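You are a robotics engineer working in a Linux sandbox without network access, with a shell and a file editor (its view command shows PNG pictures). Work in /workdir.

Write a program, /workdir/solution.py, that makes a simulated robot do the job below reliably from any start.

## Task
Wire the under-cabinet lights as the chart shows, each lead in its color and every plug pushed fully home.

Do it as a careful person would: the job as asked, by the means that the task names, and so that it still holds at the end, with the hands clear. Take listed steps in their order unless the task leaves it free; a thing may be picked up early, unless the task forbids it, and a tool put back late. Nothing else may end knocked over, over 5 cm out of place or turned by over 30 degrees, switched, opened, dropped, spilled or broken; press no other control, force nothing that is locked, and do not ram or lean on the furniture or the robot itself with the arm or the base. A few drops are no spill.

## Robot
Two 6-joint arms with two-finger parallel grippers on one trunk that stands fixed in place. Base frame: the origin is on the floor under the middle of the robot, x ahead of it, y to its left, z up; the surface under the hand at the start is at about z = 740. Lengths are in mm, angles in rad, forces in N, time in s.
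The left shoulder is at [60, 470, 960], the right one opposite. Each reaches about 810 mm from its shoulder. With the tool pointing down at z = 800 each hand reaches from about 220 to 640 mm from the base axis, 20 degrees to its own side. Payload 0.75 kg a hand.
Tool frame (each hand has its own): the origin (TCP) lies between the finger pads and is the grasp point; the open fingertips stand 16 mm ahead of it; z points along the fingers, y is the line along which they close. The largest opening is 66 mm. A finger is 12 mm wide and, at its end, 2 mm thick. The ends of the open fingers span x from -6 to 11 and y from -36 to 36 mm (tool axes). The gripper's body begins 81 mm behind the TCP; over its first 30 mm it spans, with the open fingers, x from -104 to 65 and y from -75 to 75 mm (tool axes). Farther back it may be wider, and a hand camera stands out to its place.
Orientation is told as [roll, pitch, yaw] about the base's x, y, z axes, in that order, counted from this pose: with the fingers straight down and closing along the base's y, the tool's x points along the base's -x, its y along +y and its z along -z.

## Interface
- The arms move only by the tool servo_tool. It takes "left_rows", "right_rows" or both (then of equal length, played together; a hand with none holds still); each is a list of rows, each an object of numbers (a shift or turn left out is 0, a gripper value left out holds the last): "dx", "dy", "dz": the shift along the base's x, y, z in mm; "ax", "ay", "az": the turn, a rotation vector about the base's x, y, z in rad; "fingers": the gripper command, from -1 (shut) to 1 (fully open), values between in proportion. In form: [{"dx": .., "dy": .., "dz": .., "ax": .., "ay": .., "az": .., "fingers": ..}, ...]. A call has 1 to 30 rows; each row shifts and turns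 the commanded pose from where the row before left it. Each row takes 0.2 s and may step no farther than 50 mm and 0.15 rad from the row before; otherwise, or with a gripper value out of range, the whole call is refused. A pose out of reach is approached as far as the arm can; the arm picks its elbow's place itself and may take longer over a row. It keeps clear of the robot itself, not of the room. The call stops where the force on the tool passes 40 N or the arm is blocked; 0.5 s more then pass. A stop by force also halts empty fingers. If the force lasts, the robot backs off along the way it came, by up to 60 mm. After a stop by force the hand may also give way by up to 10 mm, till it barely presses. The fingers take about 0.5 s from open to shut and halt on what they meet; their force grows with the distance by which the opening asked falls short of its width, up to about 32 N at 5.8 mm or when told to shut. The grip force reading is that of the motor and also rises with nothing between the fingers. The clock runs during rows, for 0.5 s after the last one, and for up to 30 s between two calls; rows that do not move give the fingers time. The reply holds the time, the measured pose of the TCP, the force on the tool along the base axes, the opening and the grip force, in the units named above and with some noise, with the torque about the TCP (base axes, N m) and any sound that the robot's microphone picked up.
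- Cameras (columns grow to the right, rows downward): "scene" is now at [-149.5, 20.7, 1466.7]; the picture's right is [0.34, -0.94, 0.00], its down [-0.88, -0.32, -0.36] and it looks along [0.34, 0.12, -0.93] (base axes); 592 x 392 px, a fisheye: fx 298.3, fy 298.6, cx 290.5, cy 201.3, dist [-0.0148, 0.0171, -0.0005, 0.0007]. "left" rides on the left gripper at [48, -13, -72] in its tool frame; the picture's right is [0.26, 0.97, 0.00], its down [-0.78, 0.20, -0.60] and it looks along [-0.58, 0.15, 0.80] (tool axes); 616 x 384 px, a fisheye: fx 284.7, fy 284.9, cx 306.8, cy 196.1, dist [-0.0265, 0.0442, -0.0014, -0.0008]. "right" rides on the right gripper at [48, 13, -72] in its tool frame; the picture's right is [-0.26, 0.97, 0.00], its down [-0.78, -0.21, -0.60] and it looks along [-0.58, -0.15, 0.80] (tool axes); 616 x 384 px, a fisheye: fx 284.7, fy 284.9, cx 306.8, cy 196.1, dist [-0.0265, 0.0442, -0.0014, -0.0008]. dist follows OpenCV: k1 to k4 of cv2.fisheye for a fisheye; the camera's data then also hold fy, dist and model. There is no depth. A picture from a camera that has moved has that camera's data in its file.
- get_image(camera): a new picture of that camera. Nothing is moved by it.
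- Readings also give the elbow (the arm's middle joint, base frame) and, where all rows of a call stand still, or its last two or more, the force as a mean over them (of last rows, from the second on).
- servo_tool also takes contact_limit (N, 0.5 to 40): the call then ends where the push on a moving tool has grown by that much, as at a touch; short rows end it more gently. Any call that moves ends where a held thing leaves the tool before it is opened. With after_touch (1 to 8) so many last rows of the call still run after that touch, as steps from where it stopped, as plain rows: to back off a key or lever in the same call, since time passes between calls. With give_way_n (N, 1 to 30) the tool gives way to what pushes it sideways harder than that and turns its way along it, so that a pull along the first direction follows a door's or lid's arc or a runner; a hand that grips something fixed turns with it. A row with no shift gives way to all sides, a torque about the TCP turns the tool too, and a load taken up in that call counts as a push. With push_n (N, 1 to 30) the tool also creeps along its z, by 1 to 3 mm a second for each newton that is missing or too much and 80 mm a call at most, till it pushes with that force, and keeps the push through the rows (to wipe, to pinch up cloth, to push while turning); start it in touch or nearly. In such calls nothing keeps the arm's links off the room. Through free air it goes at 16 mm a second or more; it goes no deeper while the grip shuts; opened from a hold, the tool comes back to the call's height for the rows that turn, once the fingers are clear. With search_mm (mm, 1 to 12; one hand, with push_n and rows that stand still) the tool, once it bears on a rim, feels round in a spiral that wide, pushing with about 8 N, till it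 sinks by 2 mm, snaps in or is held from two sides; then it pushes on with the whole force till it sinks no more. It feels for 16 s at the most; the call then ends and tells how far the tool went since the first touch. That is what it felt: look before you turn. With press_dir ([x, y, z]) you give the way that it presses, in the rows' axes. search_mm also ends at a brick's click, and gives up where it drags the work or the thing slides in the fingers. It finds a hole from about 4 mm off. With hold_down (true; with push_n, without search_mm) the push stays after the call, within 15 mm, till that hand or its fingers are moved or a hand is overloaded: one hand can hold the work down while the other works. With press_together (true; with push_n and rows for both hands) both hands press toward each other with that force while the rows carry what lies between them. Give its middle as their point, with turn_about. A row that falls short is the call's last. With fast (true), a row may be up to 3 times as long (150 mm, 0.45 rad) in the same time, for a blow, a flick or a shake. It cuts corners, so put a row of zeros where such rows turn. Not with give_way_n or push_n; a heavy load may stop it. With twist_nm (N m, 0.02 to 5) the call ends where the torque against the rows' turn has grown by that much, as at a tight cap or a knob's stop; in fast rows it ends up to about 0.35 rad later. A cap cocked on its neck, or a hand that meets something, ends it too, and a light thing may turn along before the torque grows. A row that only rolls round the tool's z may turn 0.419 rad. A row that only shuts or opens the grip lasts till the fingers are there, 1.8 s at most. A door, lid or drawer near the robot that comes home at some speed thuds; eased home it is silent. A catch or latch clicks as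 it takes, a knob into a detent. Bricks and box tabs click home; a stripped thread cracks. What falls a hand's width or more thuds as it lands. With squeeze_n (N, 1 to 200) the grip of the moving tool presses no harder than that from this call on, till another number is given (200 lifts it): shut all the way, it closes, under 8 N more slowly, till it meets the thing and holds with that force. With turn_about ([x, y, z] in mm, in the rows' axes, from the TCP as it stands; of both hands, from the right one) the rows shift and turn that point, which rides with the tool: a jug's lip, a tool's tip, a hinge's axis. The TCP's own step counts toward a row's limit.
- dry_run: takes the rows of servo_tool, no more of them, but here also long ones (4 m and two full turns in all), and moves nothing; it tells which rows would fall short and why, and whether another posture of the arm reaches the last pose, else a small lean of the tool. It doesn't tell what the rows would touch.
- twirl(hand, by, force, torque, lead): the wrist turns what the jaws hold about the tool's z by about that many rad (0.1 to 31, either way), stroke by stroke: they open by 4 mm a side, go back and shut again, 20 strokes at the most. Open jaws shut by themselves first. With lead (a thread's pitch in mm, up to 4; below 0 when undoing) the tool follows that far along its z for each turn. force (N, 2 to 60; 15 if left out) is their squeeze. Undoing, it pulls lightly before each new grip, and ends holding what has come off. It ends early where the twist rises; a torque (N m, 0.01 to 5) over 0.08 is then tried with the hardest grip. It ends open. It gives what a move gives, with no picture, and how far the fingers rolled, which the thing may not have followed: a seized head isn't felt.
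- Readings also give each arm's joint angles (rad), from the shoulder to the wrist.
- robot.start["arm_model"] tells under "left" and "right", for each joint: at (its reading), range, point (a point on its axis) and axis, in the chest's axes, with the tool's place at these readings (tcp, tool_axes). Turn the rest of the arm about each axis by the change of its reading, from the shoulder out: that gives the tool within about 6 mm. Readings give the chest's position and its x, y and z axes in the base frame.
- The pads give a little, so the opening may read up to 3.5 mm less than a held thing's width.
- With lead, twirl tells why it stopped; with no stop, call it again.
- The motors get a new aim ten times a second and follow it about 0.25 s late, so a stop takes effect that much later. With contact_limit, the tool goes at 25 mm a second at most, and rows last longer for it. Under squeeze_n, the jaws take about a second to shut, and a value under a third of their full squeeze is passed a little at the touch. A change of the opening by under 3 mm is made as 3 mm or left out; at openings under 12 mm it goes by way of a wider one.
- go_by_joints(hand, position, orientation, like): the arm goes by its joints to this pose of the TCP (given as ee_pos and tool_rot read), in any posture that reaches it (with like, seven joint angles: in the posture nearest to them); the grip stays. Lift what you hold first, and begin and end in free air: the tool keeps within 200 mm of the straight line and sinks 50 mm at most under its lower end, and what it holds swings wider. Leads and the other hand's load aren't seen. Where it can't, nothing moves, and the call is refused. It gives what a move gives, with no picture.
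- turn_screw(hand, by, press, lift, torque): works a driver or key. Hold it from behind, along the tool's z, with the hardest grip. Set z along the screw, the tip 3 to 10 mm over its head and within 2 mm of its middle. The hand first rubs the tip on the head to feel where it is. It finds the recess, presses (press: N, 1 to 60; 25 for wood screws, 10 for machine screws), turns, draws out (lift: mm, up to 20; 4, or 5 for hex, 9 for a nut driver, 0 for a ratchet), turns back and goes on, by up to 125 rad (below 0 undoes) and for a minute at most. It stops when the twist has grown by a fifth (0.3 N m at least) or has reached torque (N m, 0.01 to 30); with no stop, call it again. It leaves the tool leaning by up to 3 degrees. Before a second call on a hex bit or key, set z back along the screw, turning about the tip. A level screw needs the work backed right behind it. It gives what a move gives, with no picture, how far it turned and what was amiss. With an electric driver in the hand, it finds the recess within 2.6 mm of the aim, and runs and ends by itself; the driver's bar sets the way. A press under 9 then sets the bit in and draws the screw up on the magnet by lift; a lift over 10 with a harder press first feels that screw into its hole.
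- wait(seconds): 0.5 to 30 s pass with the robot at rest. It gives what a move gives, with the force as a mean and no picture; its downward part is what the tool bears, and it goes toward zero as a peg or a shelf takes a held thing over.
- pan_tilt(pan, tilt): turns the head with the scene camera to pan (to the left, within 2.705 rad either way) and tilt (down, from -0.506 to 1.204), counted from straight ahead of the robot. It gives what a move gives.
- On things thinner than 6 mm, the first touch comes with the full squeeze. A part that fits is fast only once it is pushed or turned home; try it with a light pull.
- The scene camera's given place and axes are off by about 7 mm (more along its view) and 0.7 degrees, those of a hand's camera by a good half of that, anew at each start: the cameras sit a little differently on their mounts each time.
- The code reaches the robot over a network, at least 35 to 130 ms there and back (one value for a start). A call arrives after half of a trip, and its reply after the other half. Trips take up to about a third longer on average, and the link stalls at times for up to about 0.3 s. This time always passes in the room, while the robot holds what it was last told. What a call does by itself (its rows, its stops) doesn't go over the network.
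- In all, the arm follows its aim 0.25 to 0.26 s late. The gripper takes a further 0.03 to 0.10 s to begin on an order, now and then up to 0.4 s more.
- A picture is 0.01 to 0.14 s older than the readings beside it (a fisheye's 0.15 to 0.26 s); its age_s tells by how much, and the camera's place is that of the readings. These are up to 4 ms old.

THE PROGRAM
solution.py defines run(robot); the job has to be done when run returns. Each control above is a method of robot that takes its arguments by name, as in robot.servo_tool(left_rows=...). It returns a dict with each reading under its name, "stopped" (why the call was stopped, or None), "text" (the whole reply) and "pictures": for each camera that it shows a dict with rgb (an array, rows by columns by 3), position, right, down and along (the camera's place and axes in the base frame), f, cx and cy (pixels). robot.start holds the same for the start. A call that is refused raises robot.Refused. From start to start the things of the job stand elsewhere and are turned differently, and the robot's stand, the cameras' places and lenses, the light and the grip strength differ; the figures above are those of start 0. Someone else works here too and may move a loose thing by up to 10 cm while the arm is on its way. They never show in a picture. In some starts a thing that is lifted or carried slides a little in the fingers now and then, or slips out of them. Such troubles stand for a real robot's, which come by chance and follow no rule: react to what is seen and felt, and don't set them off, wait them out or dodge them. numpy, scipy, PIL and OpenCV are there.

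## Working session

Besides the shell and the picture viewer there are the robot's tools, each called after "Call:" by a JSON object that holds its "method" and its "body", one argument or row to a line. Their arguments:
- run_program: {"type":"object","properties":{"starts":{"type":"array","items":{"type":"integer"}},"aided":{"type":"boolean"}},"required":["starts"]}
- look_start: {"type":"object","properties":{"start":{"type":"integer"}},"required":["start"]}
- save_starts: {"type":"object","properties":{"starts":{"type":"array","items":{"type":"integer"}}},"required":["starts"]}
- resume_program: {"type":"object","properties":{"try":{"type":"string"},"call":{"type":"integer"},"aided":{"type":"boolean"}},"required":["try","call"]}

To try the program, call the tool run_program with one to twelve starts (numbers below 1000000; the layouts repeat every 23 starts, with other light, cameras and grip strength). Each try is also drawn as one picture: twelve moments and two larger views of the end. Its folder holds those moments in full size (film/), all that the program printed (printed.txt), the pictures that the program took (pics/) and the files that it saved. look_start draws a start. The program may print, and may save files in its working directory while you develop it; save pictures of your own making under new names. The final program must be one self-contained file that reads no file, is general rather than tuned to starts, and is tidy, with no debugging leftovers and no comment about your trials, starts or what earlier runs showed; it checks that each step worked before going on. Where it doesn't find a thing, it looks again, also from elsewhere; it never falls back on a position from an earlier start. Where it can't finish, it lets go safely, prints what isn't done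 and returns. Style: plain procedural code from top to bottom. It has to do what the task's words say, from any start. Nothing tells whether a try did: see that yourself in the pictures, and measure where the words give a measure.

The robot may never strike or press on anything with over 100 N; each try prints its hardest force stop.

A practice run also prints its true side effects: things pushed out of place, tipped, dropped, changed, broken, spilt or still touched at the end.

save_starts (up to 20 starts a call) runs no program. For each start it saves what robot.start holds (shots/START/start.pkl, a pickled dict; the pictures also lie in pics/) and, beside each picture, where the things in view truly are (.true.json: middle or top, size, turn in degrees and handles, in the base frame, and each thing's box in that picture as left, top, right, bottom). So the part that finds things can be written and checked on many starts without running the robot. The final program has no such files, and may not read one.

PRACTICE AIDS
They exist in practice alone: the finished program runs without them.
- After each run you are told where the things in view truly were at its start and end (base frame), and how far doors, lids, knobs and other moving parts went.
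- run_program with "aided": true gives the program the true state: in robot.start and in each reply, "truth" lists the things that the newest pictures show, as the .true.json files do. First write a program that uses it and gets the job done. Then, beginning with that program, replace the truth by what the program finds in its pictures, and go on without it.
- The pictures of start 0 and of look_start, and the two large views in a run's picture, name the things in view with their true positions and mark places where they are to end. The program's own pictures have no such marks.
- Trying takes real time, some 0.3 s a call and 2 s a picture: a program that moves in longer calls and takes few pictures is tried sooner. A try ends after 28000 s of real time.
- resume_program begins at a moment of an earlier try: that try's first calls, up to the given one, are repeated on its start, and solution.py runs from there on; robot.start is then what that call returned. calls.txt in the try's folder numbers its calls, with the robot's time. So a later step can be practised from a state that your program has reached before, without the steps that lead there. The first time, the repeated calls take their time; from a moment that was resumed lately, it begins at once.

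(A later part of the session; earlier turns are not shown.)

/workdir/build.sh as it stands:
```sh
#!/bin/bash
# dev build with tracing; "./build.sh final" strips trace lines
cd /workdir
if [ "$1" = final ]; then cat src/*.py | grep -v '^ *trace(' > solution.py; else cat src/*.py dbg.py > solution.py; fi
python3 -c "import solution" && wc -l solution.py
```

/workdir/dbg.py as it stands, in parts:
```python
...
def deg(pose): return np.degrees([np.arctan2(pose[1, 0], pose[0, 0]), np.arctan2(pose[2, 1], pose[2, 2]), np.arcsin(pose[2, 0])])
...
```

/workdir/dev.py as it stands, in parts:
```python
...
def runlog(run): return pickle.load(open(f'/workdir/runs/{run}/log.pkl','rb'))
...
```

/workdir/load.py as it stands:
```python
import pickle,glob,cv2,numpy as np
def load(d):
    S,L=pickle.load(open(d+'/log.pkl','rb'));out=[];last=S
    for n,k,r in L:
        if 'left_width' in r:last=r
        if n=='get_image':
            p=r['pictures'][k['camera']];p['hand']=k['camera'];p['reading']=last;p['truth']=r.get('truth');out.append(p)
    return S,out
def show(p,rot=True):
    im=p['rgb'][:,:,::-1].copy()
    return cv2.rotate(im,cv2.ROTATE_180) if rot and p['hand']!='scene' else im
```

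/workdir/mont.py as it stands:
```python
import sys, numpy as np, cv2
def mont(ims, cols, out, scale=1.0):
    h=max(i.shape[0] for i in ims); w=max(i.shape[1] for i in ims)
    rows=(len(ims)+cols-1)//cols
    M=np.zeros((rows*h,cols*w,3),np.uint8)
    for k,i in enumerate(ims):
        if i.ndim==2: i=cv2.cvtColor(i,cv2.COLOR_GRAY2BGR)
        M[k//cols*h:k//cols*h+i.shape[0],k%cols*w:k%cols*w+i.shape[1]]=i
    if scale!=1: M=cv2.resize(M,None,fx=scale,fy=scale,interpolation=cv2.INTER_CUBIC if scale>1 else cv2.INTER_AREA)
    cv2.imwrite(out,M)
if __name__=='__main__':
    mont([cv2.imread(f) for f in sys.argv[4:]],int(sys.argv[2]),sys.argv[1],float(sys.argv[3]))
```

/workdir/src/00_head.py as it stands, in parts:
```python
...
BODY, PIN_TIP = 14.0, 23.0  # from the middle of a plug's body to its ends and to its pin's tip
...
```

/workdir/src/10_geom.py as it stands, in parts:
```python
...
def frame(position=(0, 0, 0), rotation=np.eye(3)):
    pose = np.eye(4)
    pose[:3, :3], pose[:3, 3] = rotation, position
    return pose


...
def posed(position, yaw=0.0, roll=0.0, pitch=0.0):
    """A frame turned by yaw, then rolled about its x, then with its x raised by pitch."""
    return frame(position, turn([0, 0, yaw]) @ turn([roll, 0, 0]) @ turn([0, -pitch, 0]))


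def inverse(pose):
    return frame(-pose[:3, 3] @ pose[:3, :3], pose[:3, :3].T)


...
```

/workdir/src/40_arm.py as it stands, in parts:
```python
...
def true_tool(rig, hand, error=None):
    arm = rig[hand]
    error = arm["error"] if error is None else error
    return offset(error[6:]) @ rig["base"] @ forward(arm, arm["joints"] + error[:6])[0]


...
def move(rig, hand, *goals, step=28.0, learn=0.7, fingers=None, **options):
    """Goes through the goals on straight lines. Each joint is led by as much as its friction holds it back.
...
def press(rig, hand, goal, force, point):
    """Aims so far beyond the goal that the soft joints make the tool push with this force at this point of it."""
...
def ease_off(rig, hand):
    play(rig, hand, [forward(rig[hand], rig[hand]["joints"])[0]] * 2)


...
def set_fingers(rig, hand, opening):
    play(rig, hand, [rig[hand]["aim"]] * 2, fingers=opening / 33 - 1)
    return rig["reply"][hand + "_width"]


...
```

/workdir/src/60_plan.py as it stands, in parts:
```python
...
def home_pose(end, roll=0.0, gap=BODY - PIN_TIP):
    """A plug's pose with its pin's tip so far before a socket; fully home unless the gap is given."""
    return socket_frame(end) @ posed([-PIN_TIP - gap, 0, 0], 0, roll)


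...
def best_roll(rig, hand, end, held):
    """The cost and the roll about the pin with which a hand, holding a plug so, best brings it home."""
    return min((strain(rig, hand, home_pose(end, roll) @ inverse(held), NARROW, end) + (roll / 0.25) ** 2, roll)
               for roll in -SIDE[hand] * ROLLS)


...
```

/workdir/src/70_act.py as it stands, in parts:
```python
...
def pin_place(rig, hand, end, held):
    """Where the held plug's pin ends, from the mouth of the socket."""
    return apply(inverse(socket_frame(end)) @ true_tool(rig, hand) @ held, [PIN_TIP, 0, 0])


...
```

```bash
cd /workdir && python3 sm.py 016 | cut -c1-420
```

```text
== runs/016_start10 ['All five leads are plugged in.', 'real 811 cpu 76']
24 L5 diOUT [-80. 139.] l c0 p20 | 4.7* 10.0 OK
71 L5 spIN [-121.   56.] r c13 p14 a9 n RELAY[-130.   20.] down[ 0.2  1.  -2.6]
108 L5 spIN [-127.   26.] r c2 p26 held(125 0.40) | 1.0 3.5 6.7* 9.5 OK
162 L5 sp1 [-50.  -9.] r c0 p20 | 2.1 3.3 5.0* 8.4 OK
215 L5 li1 [-62.  81.] l c4 p20 n | 2.8 5.0* 8.7 OK
268 L5 sp2 [-107.  -70.] r c0 p20 | 2.4 4.7* 8.0 OK
315 L5 li2 [-115. -160.] r c0 p20 | 2.7 4.6 6.8* 9.8 OK
366 L5 li3 [-124. -211.] r c0 p20 | 3.1 5.5* 8.8 OK NOT(419)
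419 L5 sp3 [-122. -121.] r c0 p20 NOT(431) NOT(431) | 1.8 4.1 5.6 8.0!* 10.0 10.3 OK
469 L5 diIN [-133.  310.] l c0 p20 | 2.7 4.6 6.1* 9.0 OK NOT(512) NOT(512)
518 L5 drOUT [-138.  398.] l c0 p20 | 3.2 5.1 6.3 6.7! 7.7! 9.4! 9.3 OK
== runs/016_start11 ['All five leads are plugged in.', 'real 883 cpu 89']
24 L4 sp3 [-67. -33.] l c1 p26 | 1.0 2.4 4.2! 5.1* 7.2 e[7.6 0.2 0.4] OK
76 L5 li3 [-100. -119.] r c0 p20 SLID(94 [-0.9 -0.1  0.7] -4 0.96>0.73) | 3.1* 7.4 e[7.5 0.4 0.2] OK
122 L5 li2 [-164. -166.] r c0 p20 back11 | 0.6 e[0.5 1.2 2. ] | 3.1 5.4* 8.9 OK
188 L5 sp2 [-114. -115.] r c5 p20 a-30 RELAY[-150.  -80.] sight(191 24 0.62) shut1.8 back44
222 L5 sp2 [-155.  -61.] l c1 p20 SLID(236 [-0.2 -0.   1.5] 1 0.91>0.59) | 1.4 2.9 3.9! 4.7! 7.4!* 9.2 9.3 OK NOT(271) NOT(271)
274 L5 li1 [-50.  88.] l c0 p20 | 2.8 4.9 6.9* 10.1 OK
322 L5 sp1 [-101.   14.] l c0 p20 | 2.1 3.2 6.4* 10.0 OK
370 L5 spIN [-167.  141.] l c0 p20 | 3.1 7.0* 11.5 OK NOT(414) NOT(414) NOT(417)
417 L5 diOUT [-125.  220.] l c0 p20 sight(421 32 0.58) sight(424 33 0.59) down[-0.7  1.  -3.1]! SLID(432 [-1.1 -0.3 -3.4] -9 0.78>0.24) FAIL
453 L5 diOUT [-110.  214.] l c0 p20 sight(457 32 0.57) | 4.0 5.9* 9.5 OK
500 L5 drOUT [-95. 368.] l c1 p14 | 2.9 4.8 5.8 6.1! 6.3! 7.6! 7.8 e[7.7 0.1 0.2] OK NOT(557) NOT(557)
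560 L5 diIN [-127.  283.] l c1 p14 | 3.2 5.3 8.1!* 10.4 10.6 OK
== runs/016_start12 ['Not done: no plug is home in splitter 2', 'real 1368 cpu 163']
NOT(21) NOT(24) NOT(27)
27 L3 li2 [-81. -48.] r c0 p20 sight(30 30 0.54) SLID(39 [-2.4 -0.1  0.9] -2 0.93>0.58) | 1.9 3.0 3.9 4.4 6.3* 8.8 OK
80 L5 m0.26 sp2 [ -84. -144.] r c10 p8 a-40 RELAY[-110.  -60.] shut1.9 back59
117 L5 sp2 [-102.  -91.] r c10 p20 a9 n RELAY[-130.  -60.] NOT(120) NOT(120) sight(120 22 0.39)
143 L5 sp2 [-101.  -91.] r c7 p20 a9 n RELAY[-130.  -60.] NOT(146) NOT(146) sight(146 20 0.35)
169 L5 sp2 [-101.  -91.] r c7 p20 a9 n RELAY[-130.  -60.] NOT(172) NOT(172)
207 L5 m0.12
229 L5 m0.14 sp2 [-81.   2.] l c3 p20 a9 RELAY[-90.  40.]
267 L5 m0.37 sp2 [-290.   34.] r c5 p20 a-40 RELAY[-210.    0.] sight(270 13 0.22)
294 L5 li1 [-90.  35.] l c0 p20 | 2.9 5.2* 8.4 OK
344 L5 m0.19 sp1 [ -58. -135.] r c15 p14 a9 n RELAY[-170.  -60.]
383 L4 sp1 [-168.  -94.] l c0 p20 | 0.7 e[ 0.6 -3.1  7.7] | 0.8 e[ 0.8 -2.3  4.7] | 0.9 e[ 0.8 -2.9  5.2] | 1.9 4.6 8.1!* 9.9 9.8 OK
483 L4 sp3 [ -87. -227.] r c0 p20 | 1.3 2.7 3.9 5.5!* 8.6 8.6 OK
536 L4 li3 [-112. -258.] r c0 p20 down[2.2 1.7 1.8] | 1.6 2.6 3.4* 6.4 e[6.7 0.1 0.5] OK
589 L4 diOUT [-154.  145.] l c0 p20 | 2.1 4.4 5.7* 9.6 OK
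640 L4 spIN [-148.   55.] l c4 p20 a3 n | 4.0 5.8 8.5* 11.0 OK
697 L4 diIN [-91. 295.] l c0 p20 | 3.0 5.2 7.8* 10.3 OK
748 L4 drOUT [-129.  377.] l c0 p20 sight(752 28 0.49)
774 L4 drOUT [-130.  377.] l c0 p20 sight(778 28 0.50)
800 L4 drOUT [-129.  377.] l c0 p20 sight(804 26 0.47)
826 L4 drOUT [-129.  377.] l c0 p20 | 3.5 5.7 6.9! 8.0! 8.6! 9.1 OK
911 L4
933 L4
956 L4
979 L4 NOT(1001)
1001 L4
1024 L4
1047 L4
1069 L4 [spIN 0.5 10 0.70]
== runs/016_start13 ['All five leads are plugged in.', 'real 839 cpu 76']
27 L5 sp2 [-144.  -21.] r c2 p26 | 2.6 3.5 4.9! 6.5* 9.7 OK
79 L5 li2 [-144. -115.] r c24 p20 a3 n sight(82 30 0.53) SLID(93 [7.8 0.  2.4] -1 0.79>0.11) | 2.4 4.3 5.5* 8.6 OK
138 L5 li1 [-108.   18.] l c0 p20 | 1.7 3.7* 7.3 e[ 7.4  0.2 -0.2] OK
190 L5 sp1 [-138.  -72.] l c5 p20 a3 n held(204 0.08) held(207 0.00) SLID(210 [ 9.7 -0.1  2.7] 1 0.55>0.00) | -2.6! -2.3 e[-2.3 -1.4  0.8] SLID(221 [ 5.9 -0.2 -0.6] -1 0.89>0.37) | 1.9 3.1 4.0!* 7.4 8.2 OK
263 L5 li3 [ -89. -221.] r c0 p20 | 3.3 5.6 7.2* 9.8 OK
316 L5 sp3 [ -74. -132.] r c4 p20 n | 3.7 5.5* 9.0 OK
367 L5 diOUT [-93. 158.] l c0 p20 sight(374 31 0.56) SLID(380 [-1.8  0.2  1.3] -1 0.80>0.52) | 2.3 5.0* 9.0 OK
417 L5 spIN [-80.  69.] l c0 p20 | 4.3 5.8* 8.7 OK
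467 L5 drOUT [-138.  321.] l c1 p14 | 3.3 5.0 7.8* 10.4 OK NOT(515) NOT(515)
518 L5 diIN [-132.  233.] l c1 p14 | 3.4 5.4 5.9* 9.8 OK
== runs/016_start4 ['All five leads are plugged in.', 'real 986 cpu 112']
27 L5 sp1 [-49.  89.] l c3 p26 | 0.9 e[ 0.7 -2.5  4. ] | 2.9 5.7* 9.1 OK
98 L5 li1 [-60. 177.] l c0 p20 | 3.0 4.9 6.5* 9.5 OK
149 L5 spIN [-184.   37.] l c1 p26 | 3.1 5.2 8.6!* 10.9 10.9 OK
202 L5 diOUT [-139.  131.] l c6 p20 a3 n sight(206 27 0.49)
228 L5 diOUT [-139.  131.] l c12 p20 a3 n sight(232 26 0.47)
254 L5 diOUT [-139.  132.] l c6 p20 a3 n sight(258 27 0.48)
280 L5 diOUT [-139.  132.] l c6 p20 a3 n sight(284 27 0.49)
306 L5 diOUT [-140.  131.] l c12 p20 n sight(310 27 0.48)
332 L5 diOUT [-139.  132.] l c6 p20 a3 n sight(336 27 0.49)
358 L5 diOUT [-139.  132.] l c12 p20 n sight(362 32 0.57) NOT(365) NOT(365) | 2.0 e[ 1.4 -2.6  4. ] | 3.7 6.7* 10.8 OK
425 L5 li2 [-61. -40.] r c0 p20 | 1.8 3.4 6.7* 8.7 OK
478 L5 sp2 [-109.   35.] r c7 p14 a3 | 3.9 6.4!* 8.9 9.0 OK
529 L5 li3 [ -55. -237.] r c0 p20 | 3.0 5.8* 8.7 OK
585 L5 sp3 [ -48. -147.] r c37 p20 a-5 down[-2.3 -0.9 -2.3] SLID(599 [1.5 0.2 2. ] 1 0.88>0.20) | 1.9 3.7 6.9* 8.6 OK
638 L5 drOUT [-184.  321.] l c0 p20 | 2.9 4.9 6.5* 9.1 OK
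689 L5 diIN [-169.  229.] l c0 p20 | 1.7 3.6 5.4 6.5* 10.3 OK
== runs/016_start5 ['Not done: no plug is home in dimmer IN, driver OUT', 'real 1760 cpu 136']
23 L5 li3 [-127. -269.] r c0 p20 | 2.1 4.2 5.5* 9.9 OK
70 L5 sp3 [-131. -177.] r c1 p20 NOT(82) NOT(82) | 3.0 6.6* 9.6 OK
116 L5 sp2 [-122.  -36.] l c0 p20 | 0.5 e[-0.1 -1.5  5.2] | 3.0 4.6 7.3* 10.1 OK
180 L5 li2 [ -94. -123.] r c3 p20 a3 | 2.2 4.1 5.0 5.7! 7.7!* 9.8 9.9 OK
230 L5 sp1 [-98.  24.] l c0 p20 | 1.5 4.3 7.1* 10.3 OK
279 L5 li1 [-54. 112.] l c0 p20 | 3.8 5.5 8.6* 11.0 OK
326 L4 spIN [-129.  288.] l c0 p20 | 2.9 4.9 6.7* 10.3 OK
375 L4 diOUT [-135.  302.] l c0 p20 sight(379 31 0.55) sight(382 28 0.51) | 2.3 e[ 1.9 -0.1  2.4] | 4.3 5.5 6.5 7.0! 7.4! 8.2! 10.0 OK
445 L5 drOUT [-282.  401.] l c0 p20 sight(449 22 0.51) sight(452 32 0.58) down[-15.    1.7 -74.8] shut0.0
481 L5 drOUT [-105.  213.] l c3 p20 a-5 down[ -3.8  -0.2 -60. ] shut0.0
518 L5 drOUT [-105.  212.] l c3 p20 a-5 down[  0.7   0.9 -53.8] shut0.0
555 L5 drOUT [-106.  212.] l c4 p14 a-5 down[  1.7   0.2 -44.5] shut0.0 NOT(579) NOT(579)
592 L5 drOUT [-105.  212.] l c3 p14 a-5 down[ -1.3  -0.4 -35.9] shut0.0
629 L5 drOUT [-106.  213.] l c3 p20 a-5 down[ -0.2  -0.9 -29. ] shut0.0 NOT(663) NOT(663)
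666 L5 drOUT [-106.  212.] l c3 p20 a-5 down[  1.3   0.3 -16.6] shut0.0
703 L5 drOUT [-106.  212.] l c3 p14 a-5 down[ 1.9  0.5 -9.5] back20 SLID(722 [ 7.4 -0.   1.3] 2 0.81>0.08) | -6.9 e[-25.2 -35.1  13.7] | -7.3 e[-24.5 -36.8  13.4] | -8.5 e[-27.7 -37.7  14.2] | -8.4 e[-27.4 -36.8  13.2] FAIL
843 L5 drOUT [-103.  203.] l c3 p20 a-20 RELAY[-150.  220.] sight(847 24 0.43)
866 L5 drOUT [-103.  203.] l c3 p20 a-20 RELAY[-150.  220.] sight(870 22 0.40)
889 L5 drOUT [-103.  204.] l c3 p20 a-20 RELAY[-110.  240.] sight(893 22 0.40) NOT(908) NOT(908)
911 L5 drOUT [-103.  203.] l c3 p20 a-20 RELAY[-110.  240.] sight(915 22 0.40)
933 L5 drOUT [-103.  203.] l c3 p20 a-20 RELAY[-110.  240.] sight(937 23 0.42)
956 L5 drOUT [-103.  203.] l c3 p20 a-20 RELAY[-150.  220.] sight(960 22 0.40)
979 L5 drOUT [-103.  204.] l c3 p20 a-20 RELAY[-110.  240.] sight(983 24 0.43)
1002 L5 drOUT [-103.  203.] l c3 p20 a-20 RELAY[-110.  240.] sight(1006 22 0.40)
== runs/016_start6 ['All five leads are plugged in.', 'real 799 cpu 79']
27 L5 li2 [-113. -156.] r c0 p20 | 1.3 3.4 5.6* 10.0 OK
78 L5 sp2 [-88. -66.] r c1 p26 | 1.6 3.7 5.2! 6.1* 10.2 OK
130 L5 li3 [ -45. -307.] r c0 p20 | 2.7 4.5 7.6* 9.5 OK
183 L5 sp3 [ -49. -216.] r c1 p20 | 0.2 e[0.1 2.5 4.5] | 3.7 6.6* 9.3 OK
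250 L5 li1 [-108.   12.] l c0 p20 down[-2.7  2.7 -3. ] | 2.8 4.6 7.3!* 9.4 9.4 OK
310 L5 sp1 [-124.  -62.] l c8 p20 a3 n | 4.4! 6.4 7.2!* 9.4 9.6 OK
368 L5 diOUT [-77. 216.] l c0 p20 | 4.3 5.8 7.5* 10.8 OK NOT(413) NOT(413)
419 L5 spIN [-136.  146.] l c0 p20 held(439 0.33) | 2.3 4.5 6.4! 7.2!* 10.0 10.2 OK
473 L5 drOUT [-169.  299.] l c0 p20 | 3.8 6.5* 10.6 OK NOT(504) NOT(504)
523 L5 diIN [-132.  139.] l c2 p20 a3 sight(527 24 0.63) held(539 0.38) | 3.2 5.4 8.8* 10.8 OK
== runs/016_start7 ['All five leads are plugged in.', 'real 788 cpu 68']
24 L5 diOUT [-74. 160.] l c0 p20 sight(31 31 0.56) | 3.3 5.2 6.3 7.1* 11.0 OK
73 L5 spIN [-76.  72.] r c1 p20 | 1.3 4.9 6.5* 9.8 OK
127 L5 li1 [-92.  -3.] l c1 p26 | 2.9 5.7* 9.8 OK
176 L5 sp1 [-135.  -77.] r c1 p20 a3 | 1.8 4.2 7.5* 9.1 OK
224 L5 li2 [ -79. -158.] r c0 p20 | 1.8 3.8 5.6* 9.2 OK
273 L5 sp2 [-56. -69.] r c0 p20 | 3.1 5.1 6.2* 10.3 OK
321 L5 li3 [ -51. -298.] r c1 p14 | 3.1 4.3* 8.8 OK
368 L5 sp3 [ -69. -208.] r c0 p20 | 4.0* 7.7 e[ 8.  -0.2  0.8] OK
414 L5 diIN [-134.  289.] l c0 p20 SLID(433 [0.3 0.4 0.5] -2 0.74>0.51) | 1.1 e[ 0.9 -2.3  4.1] | 4.0 5.6 7.8* 10.5 OK
479 L5 drOUT [-148.  377.] l c0 p20 sight(483 23 0.42)
502 L5 drOUT [-148.  378.] l c0 p20 sight(509 33 0.60) down[-0.4  3.1 -2.1]! shut19.8
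535 L5 drOUT [-147.  379.] l c0 p20 sight(539 25 0.64) | 4.5 6.5* 9.4 OK
== runs/016_start8 ['All five leads are plugged in.', 'real 817 cpu 67']
24 L5 diOUT [-72. 261.] l c0 p20 | 2.6 5.0 6.1* 9.6 OK
72 L5 spIN [-78. 170.] l c1 p20 | 2.1 4.5 6.1! 8.4!* 10.2 10.4 OK
122 L5 li1 [-96.  39.] l c5 p20 a-5 n | 3.6* 8.5 OK
168 L5 sp1 [-91. -48.] r c1 p26 | 2.7 4.1 4.9* 8.7 OK
216 L5 li2 [-123.  -97.] r c0 p20 | 2.2 4.0 5.2* 8.8 OK
270 L5 sp2 [-84.  27.] r c5 p20 a3 n back11 | 2.1 4.0! 5.1* 7.5 e[7.8 0.  1. ] OK
318 L5 li3 [ -90. -276.] r c1 p14 | 3.0 5.4* 8.4 OK
366 L5 sp3 [-105. -187.] r c0 p20 | 2.9 4.8 6.5 8.3!* 10.5 10.5 OK
422 L5 diIN [-156.  272.] l c0 p20 | 1.5 e[ 1.3 -1.1  4.1] | 1.7 e[ 1.3 -1.3  3.3] | 4.3 6.5 9.1* 10.9 OK
500 L5 drOUT [-148.  363.] l c0 p20 | 3.2 e[ 3.1 -0.3  2.8] | 3.5 5.8 7.5! 7.8! 8.0! 8.3 [drOUT -3.1 23 0.82] 6.1 6.2 6.3! 7.5* 9.6 OK
== runs/016_start9 ['All five leads are plugged in.', 'real 787 cpu 64']
24 L5 diOUT [-114.  236.] l c0 p20 | 3.4 5.1 6.1 8.3* 10.4 OK
73 L5 spIN [-96. 147.] l c3 p26 sight(80 32 0.58) SLID(88 [-1.8  0.3  1.4] -3 0.74>0.43) held(94 0.40) | 3.3 5.7* 9.2! OK
122 L5 li1 [-137.   -4.] r c6 p32 | -0.6 e[-1.   3.1  4. ] | 3.3 4.7* 7.2 e[ 7.4  0.3 -0.9] OK
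187 L5 sp1 [-114.  -78.] r c1 p20 a3 SLID(199 [ 0.2 -0.   1.2] -0 0.86>0.58) | 3.6 4.9 7.0* 9.9 OK
235 L5 li2 [ -64. -144.] r c0 p20 | 3.1* 7.8 e[ 7.8 -0.1  0.4] OK
281 L5 sp2 [-68. -53.] r c0 p20 | 2.6 4.1 6.4* 9.3 OK
329 L5 li3 [-139. -284.] r c1 p14 NOT(341) NOT(341) | 3.1* 8.3 OK
381 L5 sp3 [-168. -195.] r c1 p14 | 2.9 7.0* 9.3 OK
434 L5 diIN [-156.  309.] l c0 p20 | 2.4 5.6 6.9* 10.3 OK
482 L5 drOUT [-186.  392.] l c0 p20 sight(486 23 0.53) sight(489 29 0.53) | 2.6 4.3 6.1 8.8!* 11.0 11.0 OK [li1 -2.9 30 0.97] 6.5! 7.6! 7.7 8.5 8.5! 8.3
```

```bash
cd /workdir && for s in 10:518 11:500 7:535 12:826; do r=${s%%:*}; n=${s##*:}; echo "== $r"; awk "/plan $n /{f=1} f{print} f&&/done/{exit}" runs/016_start$r/printed.txt | grep -v "move\|back" | sed 's/np.float64//g; s/array//g; s/stopped in row/row/; s/the force on the tool passed its limit at//; s/(the readings are.*//' | cut -c1-170; done
```

```text
== 10
  plan 518 p ('driver', 'OUT') [-137.6  397.9  -25. ] ((3.8783798991065114e-05), 'left', (0.3490658503988659), 0, 28.0) None
    look 522 l [-155.4  389.4   35.8] 5 0.68 jump [-0.6  0.1 -0.6] [ 0.   0.1 -0.1] NOT
  sight 522 [-135.9  398.5  -28.2] [40.6  0.8 -0.6] d [ 1.7 -0.7 -3.2] 38 0.68
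    look 525 l [-141.5  394.3    3.5] 6 0.85 jump [-1.3  0.6 -0.2] [ 0.   0.1 -0.2] NOT
  sight 525 [-136.3  398.9  -27.9] [40.5  2.8  1.4] d [0.  0.5 0.3] 31 0.71
  down 527 l [-1.1 -0.2  0.2  0.   0.   0. ]
  shut 528 l 12.9
    look 531 l [-136.7  402.4   18.1] 84 0.92 jump [-0.   0.3  0.2] [-0.1 -0.   0. ] 
  held 531 [ 4.5  0.  12.3] pitch 20.2 | [-0.2  0.3 -0.1] [-0.1 -0.  -0.1] 22 0.88 | [-0.8  0.2  0.4] [-0.   0.7 -0. ] 22 0.88 12.9
    look 534 l [-50.5 352.7   9.8] 135 0.98 jump [ 1.3 -0.8  0.3] [-0.  -0.1 -0.1] 
  held 534 [ 4.5  0.  12.3] pitch 20.2 | [-0.2  0.2  0. ] [ 0.  -0.1 -0.1] 17 0.67 | [-0.6  0.2  0.3] [-0.  -0.8 -0.2] 17 0.70 12.9
    look 537 l [-34.1 353.1  12.1] 160 0.97 jump [ 0.4  0.1 -0.1] [-0.  -0.1 -0.1] 
  held 537 [ 4.5  0.  12.3] pitch 20.2 | [-0.3  0.3 -0.1] [-0.  -0.  -0.1] 15 0.60 | [-0.8  0.2  0.5] [ 0.  -0.8 -0.1] 14 0.57 12.9
  aimed 545 l [-3.8 -0.8  2.5]
  push 547 l 5 [ 3.2 -0.1 -0.2] [-13.7, 4.9, 3.5]
  push 548 l 10 [ 5.1  0.1 -0.3] [-17.2, 5.2, 1.6]
  push 549 l 14 [ 6.3  0.6 -0.6] [-31.8, 7.8, 0.9]
  push 550 l 18 [ 6.7  0.7 -0.5] [-35.0, 9.2, 0.5]
  STOP 551 row 2 (left hand):  40 N 
  push 551 l 22 [ 7.7  0.5 -1.1] [-4.0, 1.1, 3.2]
  STOP 552 row 2 (left hand):  40 N 
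  push 552 l 26 [ 9.4  0.4 -1. ] [0.4, 0.2, 3.5]
  STOP 553 row 2 (left hand):  40 N 
  push 553 l 30 [ 9.3  0.5 -1. ] [-5.0, 1.6, 0.6]
  eased 554 l [ 9.4  0.6 -0.9]
    look 559 l [-26.7 352.7  68.5] 142 0.91 jump [-0.7 -0.2 -0.1] [-0.   0.1  0. ] 
  socket 559 l ('driver', 'OUT') (([0.1, 0.3, 0. ]), 22, (0.84)) (([-2. ,  0.3,  0.3]), 19, (0.72))
  done 559 l ('driver', 'OUT') True
== 11
  plan 500 p ('driver', 'OUT') [-95.1 368.4 -25. ] ((0.602937036075881), 'left', (0.24434609527920614), 0, 28.0) None
    look 504 l [-111.   371.7   36.6] 86 0.87 jump [ 0.2 -0.2 -0.1] [-0.  0. -0.] 
  sight 504 [-94.6 368.2 -25.6] [-16.2   0.5   1. ] d [ 0.5  0.  -0.6] 45 0.80
    look 507 l [-99.5 369.1   7.1] 81 0.84 jump [ 0.4 -0.5 -0.3] [-0.1  0.   0.2] 
  sight 507 [-93.8 367.7 -25.9] [-16.2   0.7   0.9] d [ 0.9 -0.3 -0.3] 45 0.81
  down 509 l [-1.2 -0.4  0.7 -0.  -0.  -0. ]
  shut 510 l 12.7
    look 513 l [-92.4 366.5  15.2] 94 0.83 jump [-0.1  0.3  0.1] [ 0.1  0.  -0.2] 
  held 513 [ 4.2 -0.  11.6] pitch 13.9 | [-0.3  0.2 -0.2] [ 0.1  0.  -0.2] 22 0.90 | [-0.5  0.2 -0.2] [ 0.  -0.2 -0.2] 23 0.90 12.7
    look 516 l [-47.9 354.4  13.3] 132 0.96 jump [-0.1 -0.1  0.2] [-0. -0.  0.] 
  held 516 [ 4.2 -0.  11.6] pitch 13.9 | [-0.2  0.3 -0.1] [ 0.1  0.  -0.1] 16 0.66 | [-0.2  0.3 -0.3] [ 0.1 -0.5 -0.1] 19 0.74 12.7
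    look 519 l [-32.9 354.   12.7] 138 0.97 jump [ 0.2  0.  -0.1] [-0. -0. -0.] 
  held 519 [ 4.2 -0.  11.6] pitch 13.9 | [-0.1  0.3 -0.1] [ 0.1  0.  -0.1] 14 0.58 | [-0.1  0.3 -0.4] [ 0.  -0.2 -0.1] 17 0.66 12.7
  aimed 527 l [-4.5  0.   1.1]
  push 529 l 5 [2.9 0.1 0.7] [-17.9, 0.8, 0.2]
  push 530 l 10 [4.8 0.1 0.5] [-28.9, 1.5, 0.8]
  push 531 l 14 [5.8 0.2 0.3] [-30.0, 1.7, 1.6]
  push 532 l 18 [6.1 0.3 0.3] [-39.8, 2.0, 1.6]
  STOP 533 row 1 (left hand):  40 N 
  push 533 l 22 [6.3 0.3 0.2] [3.4, 0.3, 5.5]
  STOP 534 row 2 (left hand):  40 N 
  push 534 l 26 [7.6 0.1 0.2] [3.5, -0.7, 5.2]
  STOP 535 row 2 (left hand):  40 N 
  push 535 l 30 [7.8 0.1 0.2] [3.5, -0.5, 6.3]
  eased 536 l [7.7 0.1 0.2]
    look 541 l [-27.4 354.9  69.1] 185 0.92 jump [ 0.2  0.2 -0.5] [-0. -0. -0.] 
  socket 541 l ('driver', 'OUT') (([-0.1,  0.5,  0. ]), 20, (0.78)) (([-2.9,  0.5,  0.2]), 16, (0.6))
  done 541 l ('driver', 'OUT') True
== 7
  plan 535 p ('driver', 'OUT') [-147.2  379.   -25. ] ((3.8783798991065114e-05), 'left', (0.3490658503988659), 0, 28.0) None
    look 539 l [-163.3  369.    32.9] 6 0.59 jump [-0.8  0.7 -1. ] [0.2 0.2 0.1] NOT
  sight 539 [-146.2  377.6  -25.9] [47.9  0.4 -0. ] d [-0.4 -1.6 -0.9] 25 0.64
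    look 542 l [-154.3  373.7    4.7] 4 0.75 jump [-0.9  0.7 -0.9] [ 0.2  0.2 -0.1] NOT
  sight 542 [-146.   378.8  -26.7] [48.4 -0.   1. ] d [ 1.   0.6 -0.8] 35 0.62
  down 544 l [ 0.2 -0.1  0.1 -0.  -0.  -0. ]
  shut 545 l 12.9
    look 548 l [-145.6  379.8   20. ] 78 0.94 jump [-1.1  1.1  0.4] [-0.  0.  0.] 
  held 548 [ 3.6 -0.  12.8] pitch 20.0 | [0.  0.2 0.1] [-0.  -0.  -0.1] 17 0.72 | [-0.2  0.2  0.4] [ 0.  -0.5 -0.1] 17 0.72 12.9
    look 551 l [-50.8 351.6   8.6] 138 0.98 jump [ 1.  -0.1 -0.9] [0.1 0.1 0.1] 
  held 551 [ 3.6 -0.  12.8] pitch 20.0 | [0.  0.2 0.1] [ 0.  -0.   0.1] 14 0.58 | [0.3 0.3 0. ] [ 0.  -2.3 -0.1] 17 0.70 12.9
    look 554 l [-36.7 354.3  11.4] 155 0.98 jump [ 0.1  0.1 -0.3] [-0.  -0.  -0.1] 
  held 554 [ 3.6 -0.  12.8] pitch 20.0 | [0.  0.2 0. ] [ 0.1 -0.   0. ] 12 0.51 | [ 0.7  0.4 -2.3] [ 0.1  0.8 -0.3] 14 0.58 12.9
  aimed 556 l [-3.9 -0.5 -0.2]
  push 558 l 5 [ 4.5 -0.2 -0. ] [-17.1, 6.8, 2.5]
  push 559 l 10 [ 6.5 -0.2 -0.2] [-26.0, 6.8, 2.8]
  HEARD 560 snap
  push 560 l 14 [ 9.4 -0.3 -0.3] [-27.4, 5.0, 3.1]
  eased 561 l [ 9.5 -0.1 -0.3]
  done 563 l ('driver', 'OUT') True
== 12
  plan 826 p ('driver', 'OUT') [-129.5  377.   -25. ] ((0.3288954310287534), 'left', (0.3490658503988659), 0, 28.0) None
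    look 830 l [-146.7  369.6   32.5] 55 0.95 jump [-0.8  0.7 -0.5] [0.1 0.1 0.1] 
  sight 830 [-129.3  378.   -26.2] [34.3  3.5  0.2] d [ 0.7  0.7 -1.2] 41 0.74
    look 833 l [-136.3  373.8    5.1] 36 0.93 jump [-0.2  0.1 -0.2] [ 0.  0. -0.] 
  sight 833 [-129.1  378.5  -26.4] [33.6  0.8  1.4] d [ 0.5  0.3 -0.2] 35 0.62
  down 835 l [-1.5  0.  -0.6  0.   0.  -0. ]
  shut 836 l 12.8
    look 839 l [-127.4  379.    20.3] 44 0.90 jump [ 0.5 -0.  -0. ] [ 0.1 -0.  -0. ] 
  held 839 [ 5.1  0.  12.9] pitch 20.0 | [0.1 0.5 0.4] [-0.1 -0.1 -0.4] 22 0.88 | [-0.9  0.3  1.4] [-0.   1.2 -0.1] 21 0.85 12.8
    look 842 l [-48.7 351.9  12.9] 170 0.98 jump [ 0.6 -1.2 -0.2] [-0.2 -0.1  0.2] 
  held 842 [ 5.1  0.  12.9] pitch 20.0 | [-0.1  0.4  0. ] [ 0.1  0.  -0.5] 14 0.58 | [-0.9  0.2  1.8] [ 0.   0.5 -0.1] 14 0.57 12.8
    look 845 l [-34.9 353.1  13.1] 181 0.97 jump [ 0.   0.  -0.4] [-0.  -0.  -0.1] 
  held 845 [ 5.1  0.  12.9] pitch 20.0 | [-0.1  0.4  0. ] [ 0.1  0.  -0.4] 12 0.50 | [-0.5  0.4 -0.2] [ 0.   3.  -0.3] 15 0.58 12.8
  aimed 847 l [-3.8  0.5 -0.4]
  push 849 l 5 [ 3.5 -0.1 -0.9] [-14.8, 2.9, 2.6]
  push 850 l 10 [ 5.7 -0.  -1.1] [-24.0, 4.8, 3.9]
  push 851 l 14 [ 6.9 -0.1 -1.4] [-34.0, 5.0, 5.1]
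  STOP 852 row 2 (left hand):  40 N 
  push 852 l 18 [ 8.  -0.3 -1.5] [-0.6, -0.9, 5.8]
  STOP 853 row 2 (left hand):  40 N 
  push 853 l 22 [ 8.6  0.  -1.3] [-0.7, -0.5, 5.5]
  STOP 854 row 2 (left hand):  40 N 
  push 854 l 26 [ 9.1 -0.2 -1.7] [-0.8, -1.1, 3.7]
  eased 855 l [ 9.  -0.2 -1.7]
    look 860 l [-25.5 353.6  68.7] 142 0.93 jump [ 0.3  0.3 -0.1] [-0.  -0.1  0. ] 
  socket 860 l ('driver', 'OUT') (([-0.4,  0.7, -0.1]), 22, (0.91)) (([-4.3,  0.3,  0. ]), 11, (0.4))
  done 860 l ('driver', 'OUT') True
```

```bash
cd /workdir && cat mkres.py dev.py; ls exp*.py; cat $(ls -t exp*.py | head -1)
```

```text
"""mkres.py RUN CALL EXPFILE: solution.py that goes on from the look at that call"""
import sys,pickle,base64,glob
run,call,exp=sys.argv[1],int(sys.argv[2]),sys.argv[3]
start,LOG=pickle.load(open(f'runs/{run}/log.pkl','rb'))
looks=[e for e in LOG if e[0]=='look' and e[1]==call]
e=looks[-1]; st=e[3]
if e[5]: st[e[2]]['error']=e[4]
extra={k:[x for x in LOG if x[0]==k and x[1]<=call][-1:] for k in ('held','plan','sight')}
blob=base64.b64encode(pickle.dumps((st,extra,e[2]))).decode()
src=''.join(open(f).read() for f in sorted(glob.glob('src/*.py')))
dbg=open('dbg.py').read()
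open('solution.py','w').write(src+'\nimport base64,pickle\nST,EXTRA,HAND=pickle.loads(base64.b64decode("%s"))\n'%blob+open(exp).read()+dbg)
import glob,pickle,time
exec(''.join(open(f).read() for f in sorted(glob.glob('/workdir/src/*.py'))))
from load import load,show
from mont import mont
np.set_printoptions(precision=2,suppress=True,linewidth=170)
def draw(p,items,s=2,rot=True,mask=None):
    im=cv2.resize(p['rgb'][:,:,::-1],None,fx=s,fy=s,interpolation=cv2.INTER_CUBIC)
    for k,(model,pose) in enumerate(items):
        rows,_,px,n=seen_edges(p,model,pose,p['inside'] if mask is None else mask)
        for u in px: cv2.circle(im,tuple(np.int32(((u+.5)*s-.5)*16)),14,[(0,0,255),(255,0,255),(0,255,255),(255,255,0)][k%4],-1,cv2.LINE_AA,4)
    return cv2.rotate(im,cv2.ROTATE_180) if rot else im
from kin import rmat
def given(p):
    h=p['hand'];r=p['reading'];return inverse(frame(r[h+'_ee_pos'],rmat(r[h+'_tool_rot'])))@camera_frame(p)
def tint(p,mask,s=1):
    im=(255*(p['rgb'][:,:,::-1]/255.)**.7).astype(np.uint8);im[...,2]=np.where(mask>0,im[...,2],np.minimum(255,im[...,2].astype(int)+90))
    return cv2.resize(cv2.rotate(im,cv2.ROTATE_180),None,fx=s,fy=s)
def trace(*a): pass
def replay8(k):
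    S,P=load(f'runs/008_start{k}')
    rig={'base':inverse(rail_in_scene(prepared(P[0]))),'plugged':{},**{h:new_arm(S,h) for h in SIDE}};out=[]
    for i in (3,2,1,4,8,7,6,10):
        p=P[i];h=p['hand'];rig['reply']=p['reading'];note_pose(rig[h],read_pose(p['reading'],h),np.array(p['reading'][h+'_joint angles'])[JOINTS])
        out.append(locate(rig,h,p))
    return rig,out,P[0]['truth']
import json,os
def runlog(run): return pickle.load(open(f'/workdir/runs/{run}/log.pkl','rb'))
def pic(run,LOG,n):
    """the picture of the look at call n, with camera, free mask and rig"""
    e=[x for x in LOG if x[0]=='look' and x[1]==n][-1];rig=e[3];h=e[2]
    if e[5]: rig[h]['error']=e[4]
    gets=[x[1] for x in LOG if x[0]=='call' and x[2]=='get_image' and x[3]['camera']==h]
    files=sorted(glob.glob(f'/workdir/runs/{run}/pics/*_{h}.png'),key=lambda f:int(os.path.basename(f).split('_')[0]))
    f=files[len(files)-len(gets)+gets.index(n)]
    p=json.load(open(f[:-3]+'json'));p['rgb']=cv2.imread(f)[:,:,::-1].copy();p=prepared(p)
    mount=rig[h]['mount'];p['camera']=true_tool(rig,h)@mount;p['hand']=h;p['width']=e[8]
    p['free']=without(p,p['inside'],inverse(mount),gripper_solids(e[8]),3)
    return p,rig
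exp1.py
exp2.py
exp3.py
exp4.py
exp5.py
exp_head.py


def hold(pitch, roll=0.0):
    """tool pose in plug frame"""
    return posed([0, 0, 0], 0, roll, pitch) @ frame([0, 0, 0], TOOL_DOWN) @ frame([-2.5, 0, -10.5])

def tell(rig, h, goal, tag):
    d = difference(goal, true_tool(rig, h)); r = rig['reply']
    print(tag, rig['robot'].n, 'miss', d[:3], np.degrees(d[3:]), 'lag', rig[h]['lag'] * 1000, 'fr', rig[h]['friction'] * 1000, 'F', r[h + '_contact_force'], r[h + '_width'], r[h + '_finger_force'])

def run(robot):
    robot = Spy(robot)
    try: job(robot)
    finally: finish(robot)

def job(robot):
    rig = {'robot': robot, 'base': np.eye(4), **{h: new_arm(robot.start, h) for h in SIDE}}
    for h in ('right', 'left'): move(rig, h, frame([240, 430 * SIDE[h], 940], TOOL_DOWN))
    robot.pan_tilt(pan=0, tilt=0.85)
    rail = rail_in_scene(prepared(robot.get_image(camera='scene')['pictures']['scene']))
    rig['base'] = inverse(rail); print(rail[:3, 3])
    T = [t for t in robot.truth if 'plug' in t['name']]
    h = 'right'; t = min(T, key=lambda t: t['centre'][1]); colour = t['name'].split()[0]
    for y in (-200, -60, -250):
        move(rig, h, frame([-220, y, 140], TOOL_DOWN)); look(rig, h)
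    yaw = np.radians(t['yaw'] + 90)
    x = np.r_[apply(rig['base'], t['centre'])[:2] - 5 * np.array([np.cos(yaw), np.sin(yaw)]), yaw]
    G = hold(np.radians(20)); lying = lambda x: posed([x[0], x[1], BENCH + 7], x[2])
    spread = np.diag([10, 10, .05]) ** 2
    for up, f in ((60, 66), (25, 32)):
        goal = shifted(lying(x) @ G, [-up * .4, 0, up])
        for i in range(3): move(rig, h, goal, fingers=f / 33 - 1); tell(rig, h, goal, 'above')
        p = look(rig, h)
        x2, c, f, s = search(p, PLUGS[colour], lambda x: inverse(p['camera']) @ lying(x), x, spread, p['free'], 40)
        print('plug', x2, x2 - x, f, s); x = x2; spread = np.diag([4, 4, .05]) ** 2
    goal = lying(x) @ G
    move(rig, h, shifted(goal, [0, 0, 14]), step=8); tell(rig, h, shifted(goal, [0, 0, 14]), 'low')
    move(rig, h, goal, step=5, learn=False); tell(rig, h, goal, 'down'); look(rig, h)
    print(set_fingers(rig, h, 0)); tell(rig, h, goal, 'shut'); look(rig, h)
    goal = shifted(goal, [0, 0, 35]); move(rig, h, goal); tell(rig, h, goal, 'up'); look(rig, h)
    for back in (50, 25, 8):
        goal = frame([-PIN_TIP - back, -268, 0]) @ G
        for i in range(3): move(rig, h, goal, step=15); tell(rig, h, goal, 'front')
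        look(rig, h)
    goal = frame([-PIN_TIP - 4, -268, 0]) @ G
    for i in range(4): move(rig, h, goal, step=15); tell(rig, h, goal, 'front')
    look(rig, h)
    for depth in (-1, 2, 5, 8, 11, 14, 17, 20):
        goal = frame([-PIN_TIP + depth, -268, 0]) @ G
        stop = move(rig, h, goal, step=3, learn=False); tell(rig, h, goal, 'push %d' % depth)
        if depth in (2, 8, 14, 20): look(rig, h)
        if stop: break
    print(rig['reply']['text'])
    set_fingers(rig, h, 28); look(rig, h)
    move(rig, h, shifted(true_tool(rig, h), [-20, 0, 50])); look(rig, h)
```

```bash
cd /workdir && cat > exp6.py <<'E'
PITCH = 0.0
def tr(rig, hand, tag, held, end):
    r = rig['robot'].get_image(camera=hand)
    T = [t for t in r.get('truth', []) if t['name'] == 'black plug' and abs(t['centre'][1] - 285) < 20]
    print(tag, 'pin', pin_place(rig, hand, end, held), 'deg', deg(true_tool(rig, hand) @ held), 'F', rig['reply'][hand + '_contact_force'], rig['reply'][hand + '_torque'], [(t['centre'], t['yaw'], t['tilt']) for t in T], rig['heard'])
def run(robot):
    rig = dict(ST, robot=robot, reply=robot.start, heard='', mates={}); hand = HAND
    rig['reply'] = robot.wait(seconds=0.5)
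    held = EXTRA['held'][0][3]; end = ('driver', 'OUT')
    roll = best_roll(rig, hand, end, held)[1]
    held = held @ frame([PIN_TIP, 0, 0]) @ posed([0, 0, 0], 0, 0, -np.radians(PITCH)) @ frame([-PIN_TIP, 0, 0])
    for gap in (8, 3.5) * 4:
        move(rig, hand, home_pose(end, roll, gap) @ inverse(held), step=8)
        if gap < 5 and np.linalg.norm(pin_place(rig, hand, end, held)[1:]) < 0.9: break
    tr(rig, hand, 'aimed', held, end)
    move(rig, hand, home_pose(end, roll, -2) @ inverse(held), step=8, learn=0)
    tr(rig, hand, 'in', held, end)
    for force in (5, 10, 14, 18, 22, 26):
        depth = np.clip(pin_place(rig, hand, end, held)[0] + 1.5 - force / 20, 1.5, PIN_TIP - BODY)
        stopped = press(rig, hand, home_pose(end, roll, -depth) @ inverse(held), np.array([force, 0, 0]), held[:3, 3])
        tr(rig, hand, 'push %d' % force, held, end)
        if 'snap' in rig['heard']: break
    ease_off(rig, hand); tr(rig, hand, 'eased', held, end)
    set_fingers(rig, hand, 21); tr(rig, hand, 'open', held, end)
E
python3 mkres.py 016_start10 537 exp6.py && python3 -c "import solution"
```

```text
(no output)
```

Call:
{"method": "resume_program", "body": {
  "try": "016_start10",
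  "call": 537,
  "aided": true
}}

```text
start 10: the program ran to its end; ended at 616 s after 22 calls; force stops 4, the hardest at 40 N; side effects: none; picture: runs/017_start10/film.png
truly, at the start (base frame, mm): black lead middle [302.0, 270.0, 743.0]; black plug middle [399.0, 332.0, 747.0], turned -80.0 degrees; black plug middle [408.0, 242.0, 747.0], turned -80.0 degrees; black lead middle [343.0, 60.0, 743.0]; black plug middle [460.0, 70.0, 747.0], turned -106.0 degrees; black plug middle [421.0, -12.0, 747.0], turned -106.0 degrees; white lead middle [383.0, -48.0, 743.0]; white plug middle [478.0, 13.0, 747.0], turned -81.0 degrees; white plug middle [489.0, -76.0, 747.0], turned -81.0 degrees; white lead middle [327.0, -182.0, 743.0]; white plug middle [434.0, -138.0, 747.0], turned -90.0 degrees; white plug middle [424.0, -228.0, 747.0], turned -90.0 degrees; white lead middle [313.0, -240.0, 744.0]; white plug middle [415.0, -188.0, 747.0], turned -86.0 degrees; white plug middle [416.0, -278.0, 747.0], turned -86.0 degrees
truly, at the end (base frame, mm): black lead middle [422.0, 237.0, 757.0]; black plug middle [521.0, 285.0, 773.0], turned -89.0 degrees; black plug middle [524.0, 195.0, 772.0], turned -90.0 degrees; black lead middle [433.0, 67.0, 758.0]; black plug middle [525.0, 155.0, 772.0], turned -89.0 degrees; white lead middle [428.0, -3.0, 756.0]; white lead middle [427.0, -167.0, 755.0]; white lead middle [435.0, -236.0, 758.0]; white plug middle [526.0, -335.0, 772.0], turned -90.0 degrees; wiring chart middle [755.0, 14.0, 873.0], turned -91.0 degrees; runner box middle [495.0, 715.0, 681.0], turned -75.0 degrees
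```

```bash
cd /workdir; grep -v '^$' runs/017_start10/printed.txt | cut -c1-220; ls runs/017_start10/pics
```

```text
aimed pin [-4.5  0.6 -0.4] deg [-0.4 -0.2 -0.3] F [-12.3, 5.3, 3.0] [-0.15, -0.25, -0.06] [([510.0, 285.0, 774.0], -89.0, 88)] 
in pin [1.9 0.4 0. ] deg [-0.1  0.1 -0.2] F [-12.7, 4.9, 3.2] [-0.2, -0.21, -0.02] [([516.0, 285.0, 775.0], -89.0, 88)] 
push 5 pin [ 4.6  0.3 -0.1] deg [-0.1  0.2 -0. ] F [-16.1, 6.0, 3.2] [-0.15, -0.06, 0.02] [([519.0, 285.0, 774.0], -89.0, 84)] 
push 10 pin [ 5.4  0.4 -0.1] deg [-0.2  0.1 -0. ] F [-25.1, 7.0, 2.4] [-0.25, -0.1, 0.0] [([519.0, 285.0, 774.0], -89.0, 84)] 
push 14 pin [ 6.5  0.6 -0.3] deg [ 0.1 -0.1 -0.3] F [-33.7, 9.1, 1.6] [-0.33, 0.03, 0.06] [([520.0, 285.0, 774.0], -89.0, 84)] 
  STOP 13 stopped in row 2 (left hand): the force on the tool passed its limit at 40 N (the readings are from after the stop); the commanded pose is now the measured one
push 18 pin [ 7.   0.4 -0.5] deg [ 0.3  0.  -0.5] F [-5.4, 1.8, 3.0] [-0.05, -0.41, -0.06] [([521.0, 285.0, 774.0], -89.0, 84)] 
  STOP 15 stopped in row 2 (left hand): the force on the tool passed its limit at 40 N (the readings are from after the stop); the commanded pose is now the measured one
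push 22 pin [ 7.1  0.7 -0.5] deg [ 0.3  0.3 -0.5] F [-4.0, 0.8, 2.4] [-0.07, -0.43, -0.04] [([521.0, 285.0, 774.0], -89.0, 84)] 
  STOP 17 stopped in row 2 (left hand): the force on the tool passed its limit at 40 N (the readings are from after the stop); the commanded pose is now the measured one
push 26 pin [ 7.2  0.8 -0.5] deg [ 0.5  0.2 -0.6] F [-4.1, 1.4, 0.6] [-0.08, -0.39, -0.05] [([521.0, 285.0, 774.0], -89.0, 84)] 
eased pin [ 7.2  0.7 -0.4] deg [ 0.5  0.2 -0.6] F [-2.4, 1.8, -1.8] [-0.11, -0.3, -0.03] [([521.0, 285.0, 774.0], -89.0, 84)] 
open pin [ 7.5  1.3 -0.3] deg [ 0.6  0.4 -0.5] F [4.2, -1.3, 0.4] [0.1, 0.25, 0.06] [([521.0, 285.0, 773.0], -89.0, 86)] 
real 21 cpu 0 
584_left.json
584_left.png
588_left.json
588_left.png
590_left.json
590_left.png
592_left.json
592_left.png
594_left.json
594_left.png
596_left.json
596_left.png
598_left.json
598_left.png
600_left.json
600_left.png
602_left.json
602_left.png
604_left.json
604_left.png
606_left.json
606_left.png
```

```bash
cd /workdir && ./build.sh && cat > t16.py <<'E'
from dev import *
rows=[]
for run in sorted(glob.glob('runs/01[56]_*')):
    S,LOG=runlog(run[5:]);loc=None;k=0;out={'white':[],'black':[]}
    for e in LOG:
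        if e[0]=='look': loc=e[5]
        if e[0]=='plan': k=0
        if e[0]=='sight':
            k+=1
            if e[6]>.5 and k==2: out[e[7]].append('%.1f/%.0f%s'%(e[3][2,3]+25,np.degrees(np.arcsin(e[3][2,0])),'' if loc else 'n'))
    print(run[5:],' '.join(out['white']),'||',' '.join(out['black']))
E
python3 t16.py
```

```text
1250 solution.py
015_start0 -0.8/0 0.4/-1 0.8/-1 0.3/-0 0.6/-1n 0.1/1n || -0.9/-0 -1.4/1 -2.4/1n -0.7/1n
015_start1 0.3/-2 -0.4/-0 -0.5/-0 -0.4/-1 0.6/0n -0.2/-0 || -0.9/-0 -0.6/-2 -0.4/0n -0.9/-0n
015_start2 -0.2/0 -0.2/-1 -0.3/0 -0.2/-0 -0.9/-2 -0.4/-0 0.6/-0n -0.1/-1 || -0.6/-1 -2.0/3 -1.4/1 -3.0/2n
015_start3 0.0/-0 0.1/1n 1.0/-0 0.1/-1 -0.5/1 1.0/0 0.5/-2 0.4/-0 || -0.9/0 -0.9/1 -0.5/0 -0.7/0
016_start10 -0.2/-0 0.0/-0 -0.2/-1 -0.4/-1 -0.4/-1 -0.4/-2 || -1.3/0 -1.3/-1 -1.1/-2 -1.1/-0 -2.9/1n
016_start11 -0.2/-1 -0.1/-0 -0.2/-0 0.8/-0 0.2/-0 -0.2/-0 -0.6/-0 || -1.5/1 -5.0/-0 -1.5/1 -0.9/1 -1.2/1
016_start12 -3.0/-0 0.6/0 2.6/-4 -0.1/-0 -0.3/0 -0.1/-0 -0.3/1 0.0/-1 -0.2/-0n || -0.2/-1 -0.7/-1 -1.1/-0 -1.4/1
016_start13 -0.9/-0 -2.3/-1 0.5/-1 -0.0/0 -0.2/-0 -0.7/1n || -0.8/-2 -0.6/-1 -0.7/-2 -0.8/-1
016_start4 -0.3/1 -0.4/1 -0.1/-0 0.0/-1 0.7/-1 0.4/0 || -1.5/2 -2.8/3n -0.8/0 -1.2/-1
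016_start5 0.3/-0 0.2/-0 -0.1/-0 -0.0/-1 -0.6/-0 -0.2/-0 || -0.3/-1 -2.1/-1n 2.2/-0n -0.7/-0 -0.6/-0 -1.1/-0 -1.0/-0 -0.9/-0 -1.1/0 -0.6/0
016_start6 -0.6/0 -0.6/-1 0.2/0n 0.3/0 -0.3/-0 -0.3/-0 || -0.7/0 -0.1/-2 -0.2/-0 -0.7/-0
016_start7 -0.2/-0 -0.3/0 -0.1/-0 -0.3/-0 0.3/1 -0.0/0n || -1.2/1 -0.6/-0 -0.5/-0 -3.9/0n -1.7/1n
016_start8 0.3/-0 -0.1/-1 -0.2/-1 0.2/-2 0.6/0 0.2/0 || -0.5/-2 -0.2/0 -0.1/-0 -2.9/1n
016_start9 1.3/-0 -0.2/-0 0.6/1 0.6/-0 0.8/-0 0.9/0 || -1.0/-0 -1.6/0 -1.1/0n -1.5/1n
```

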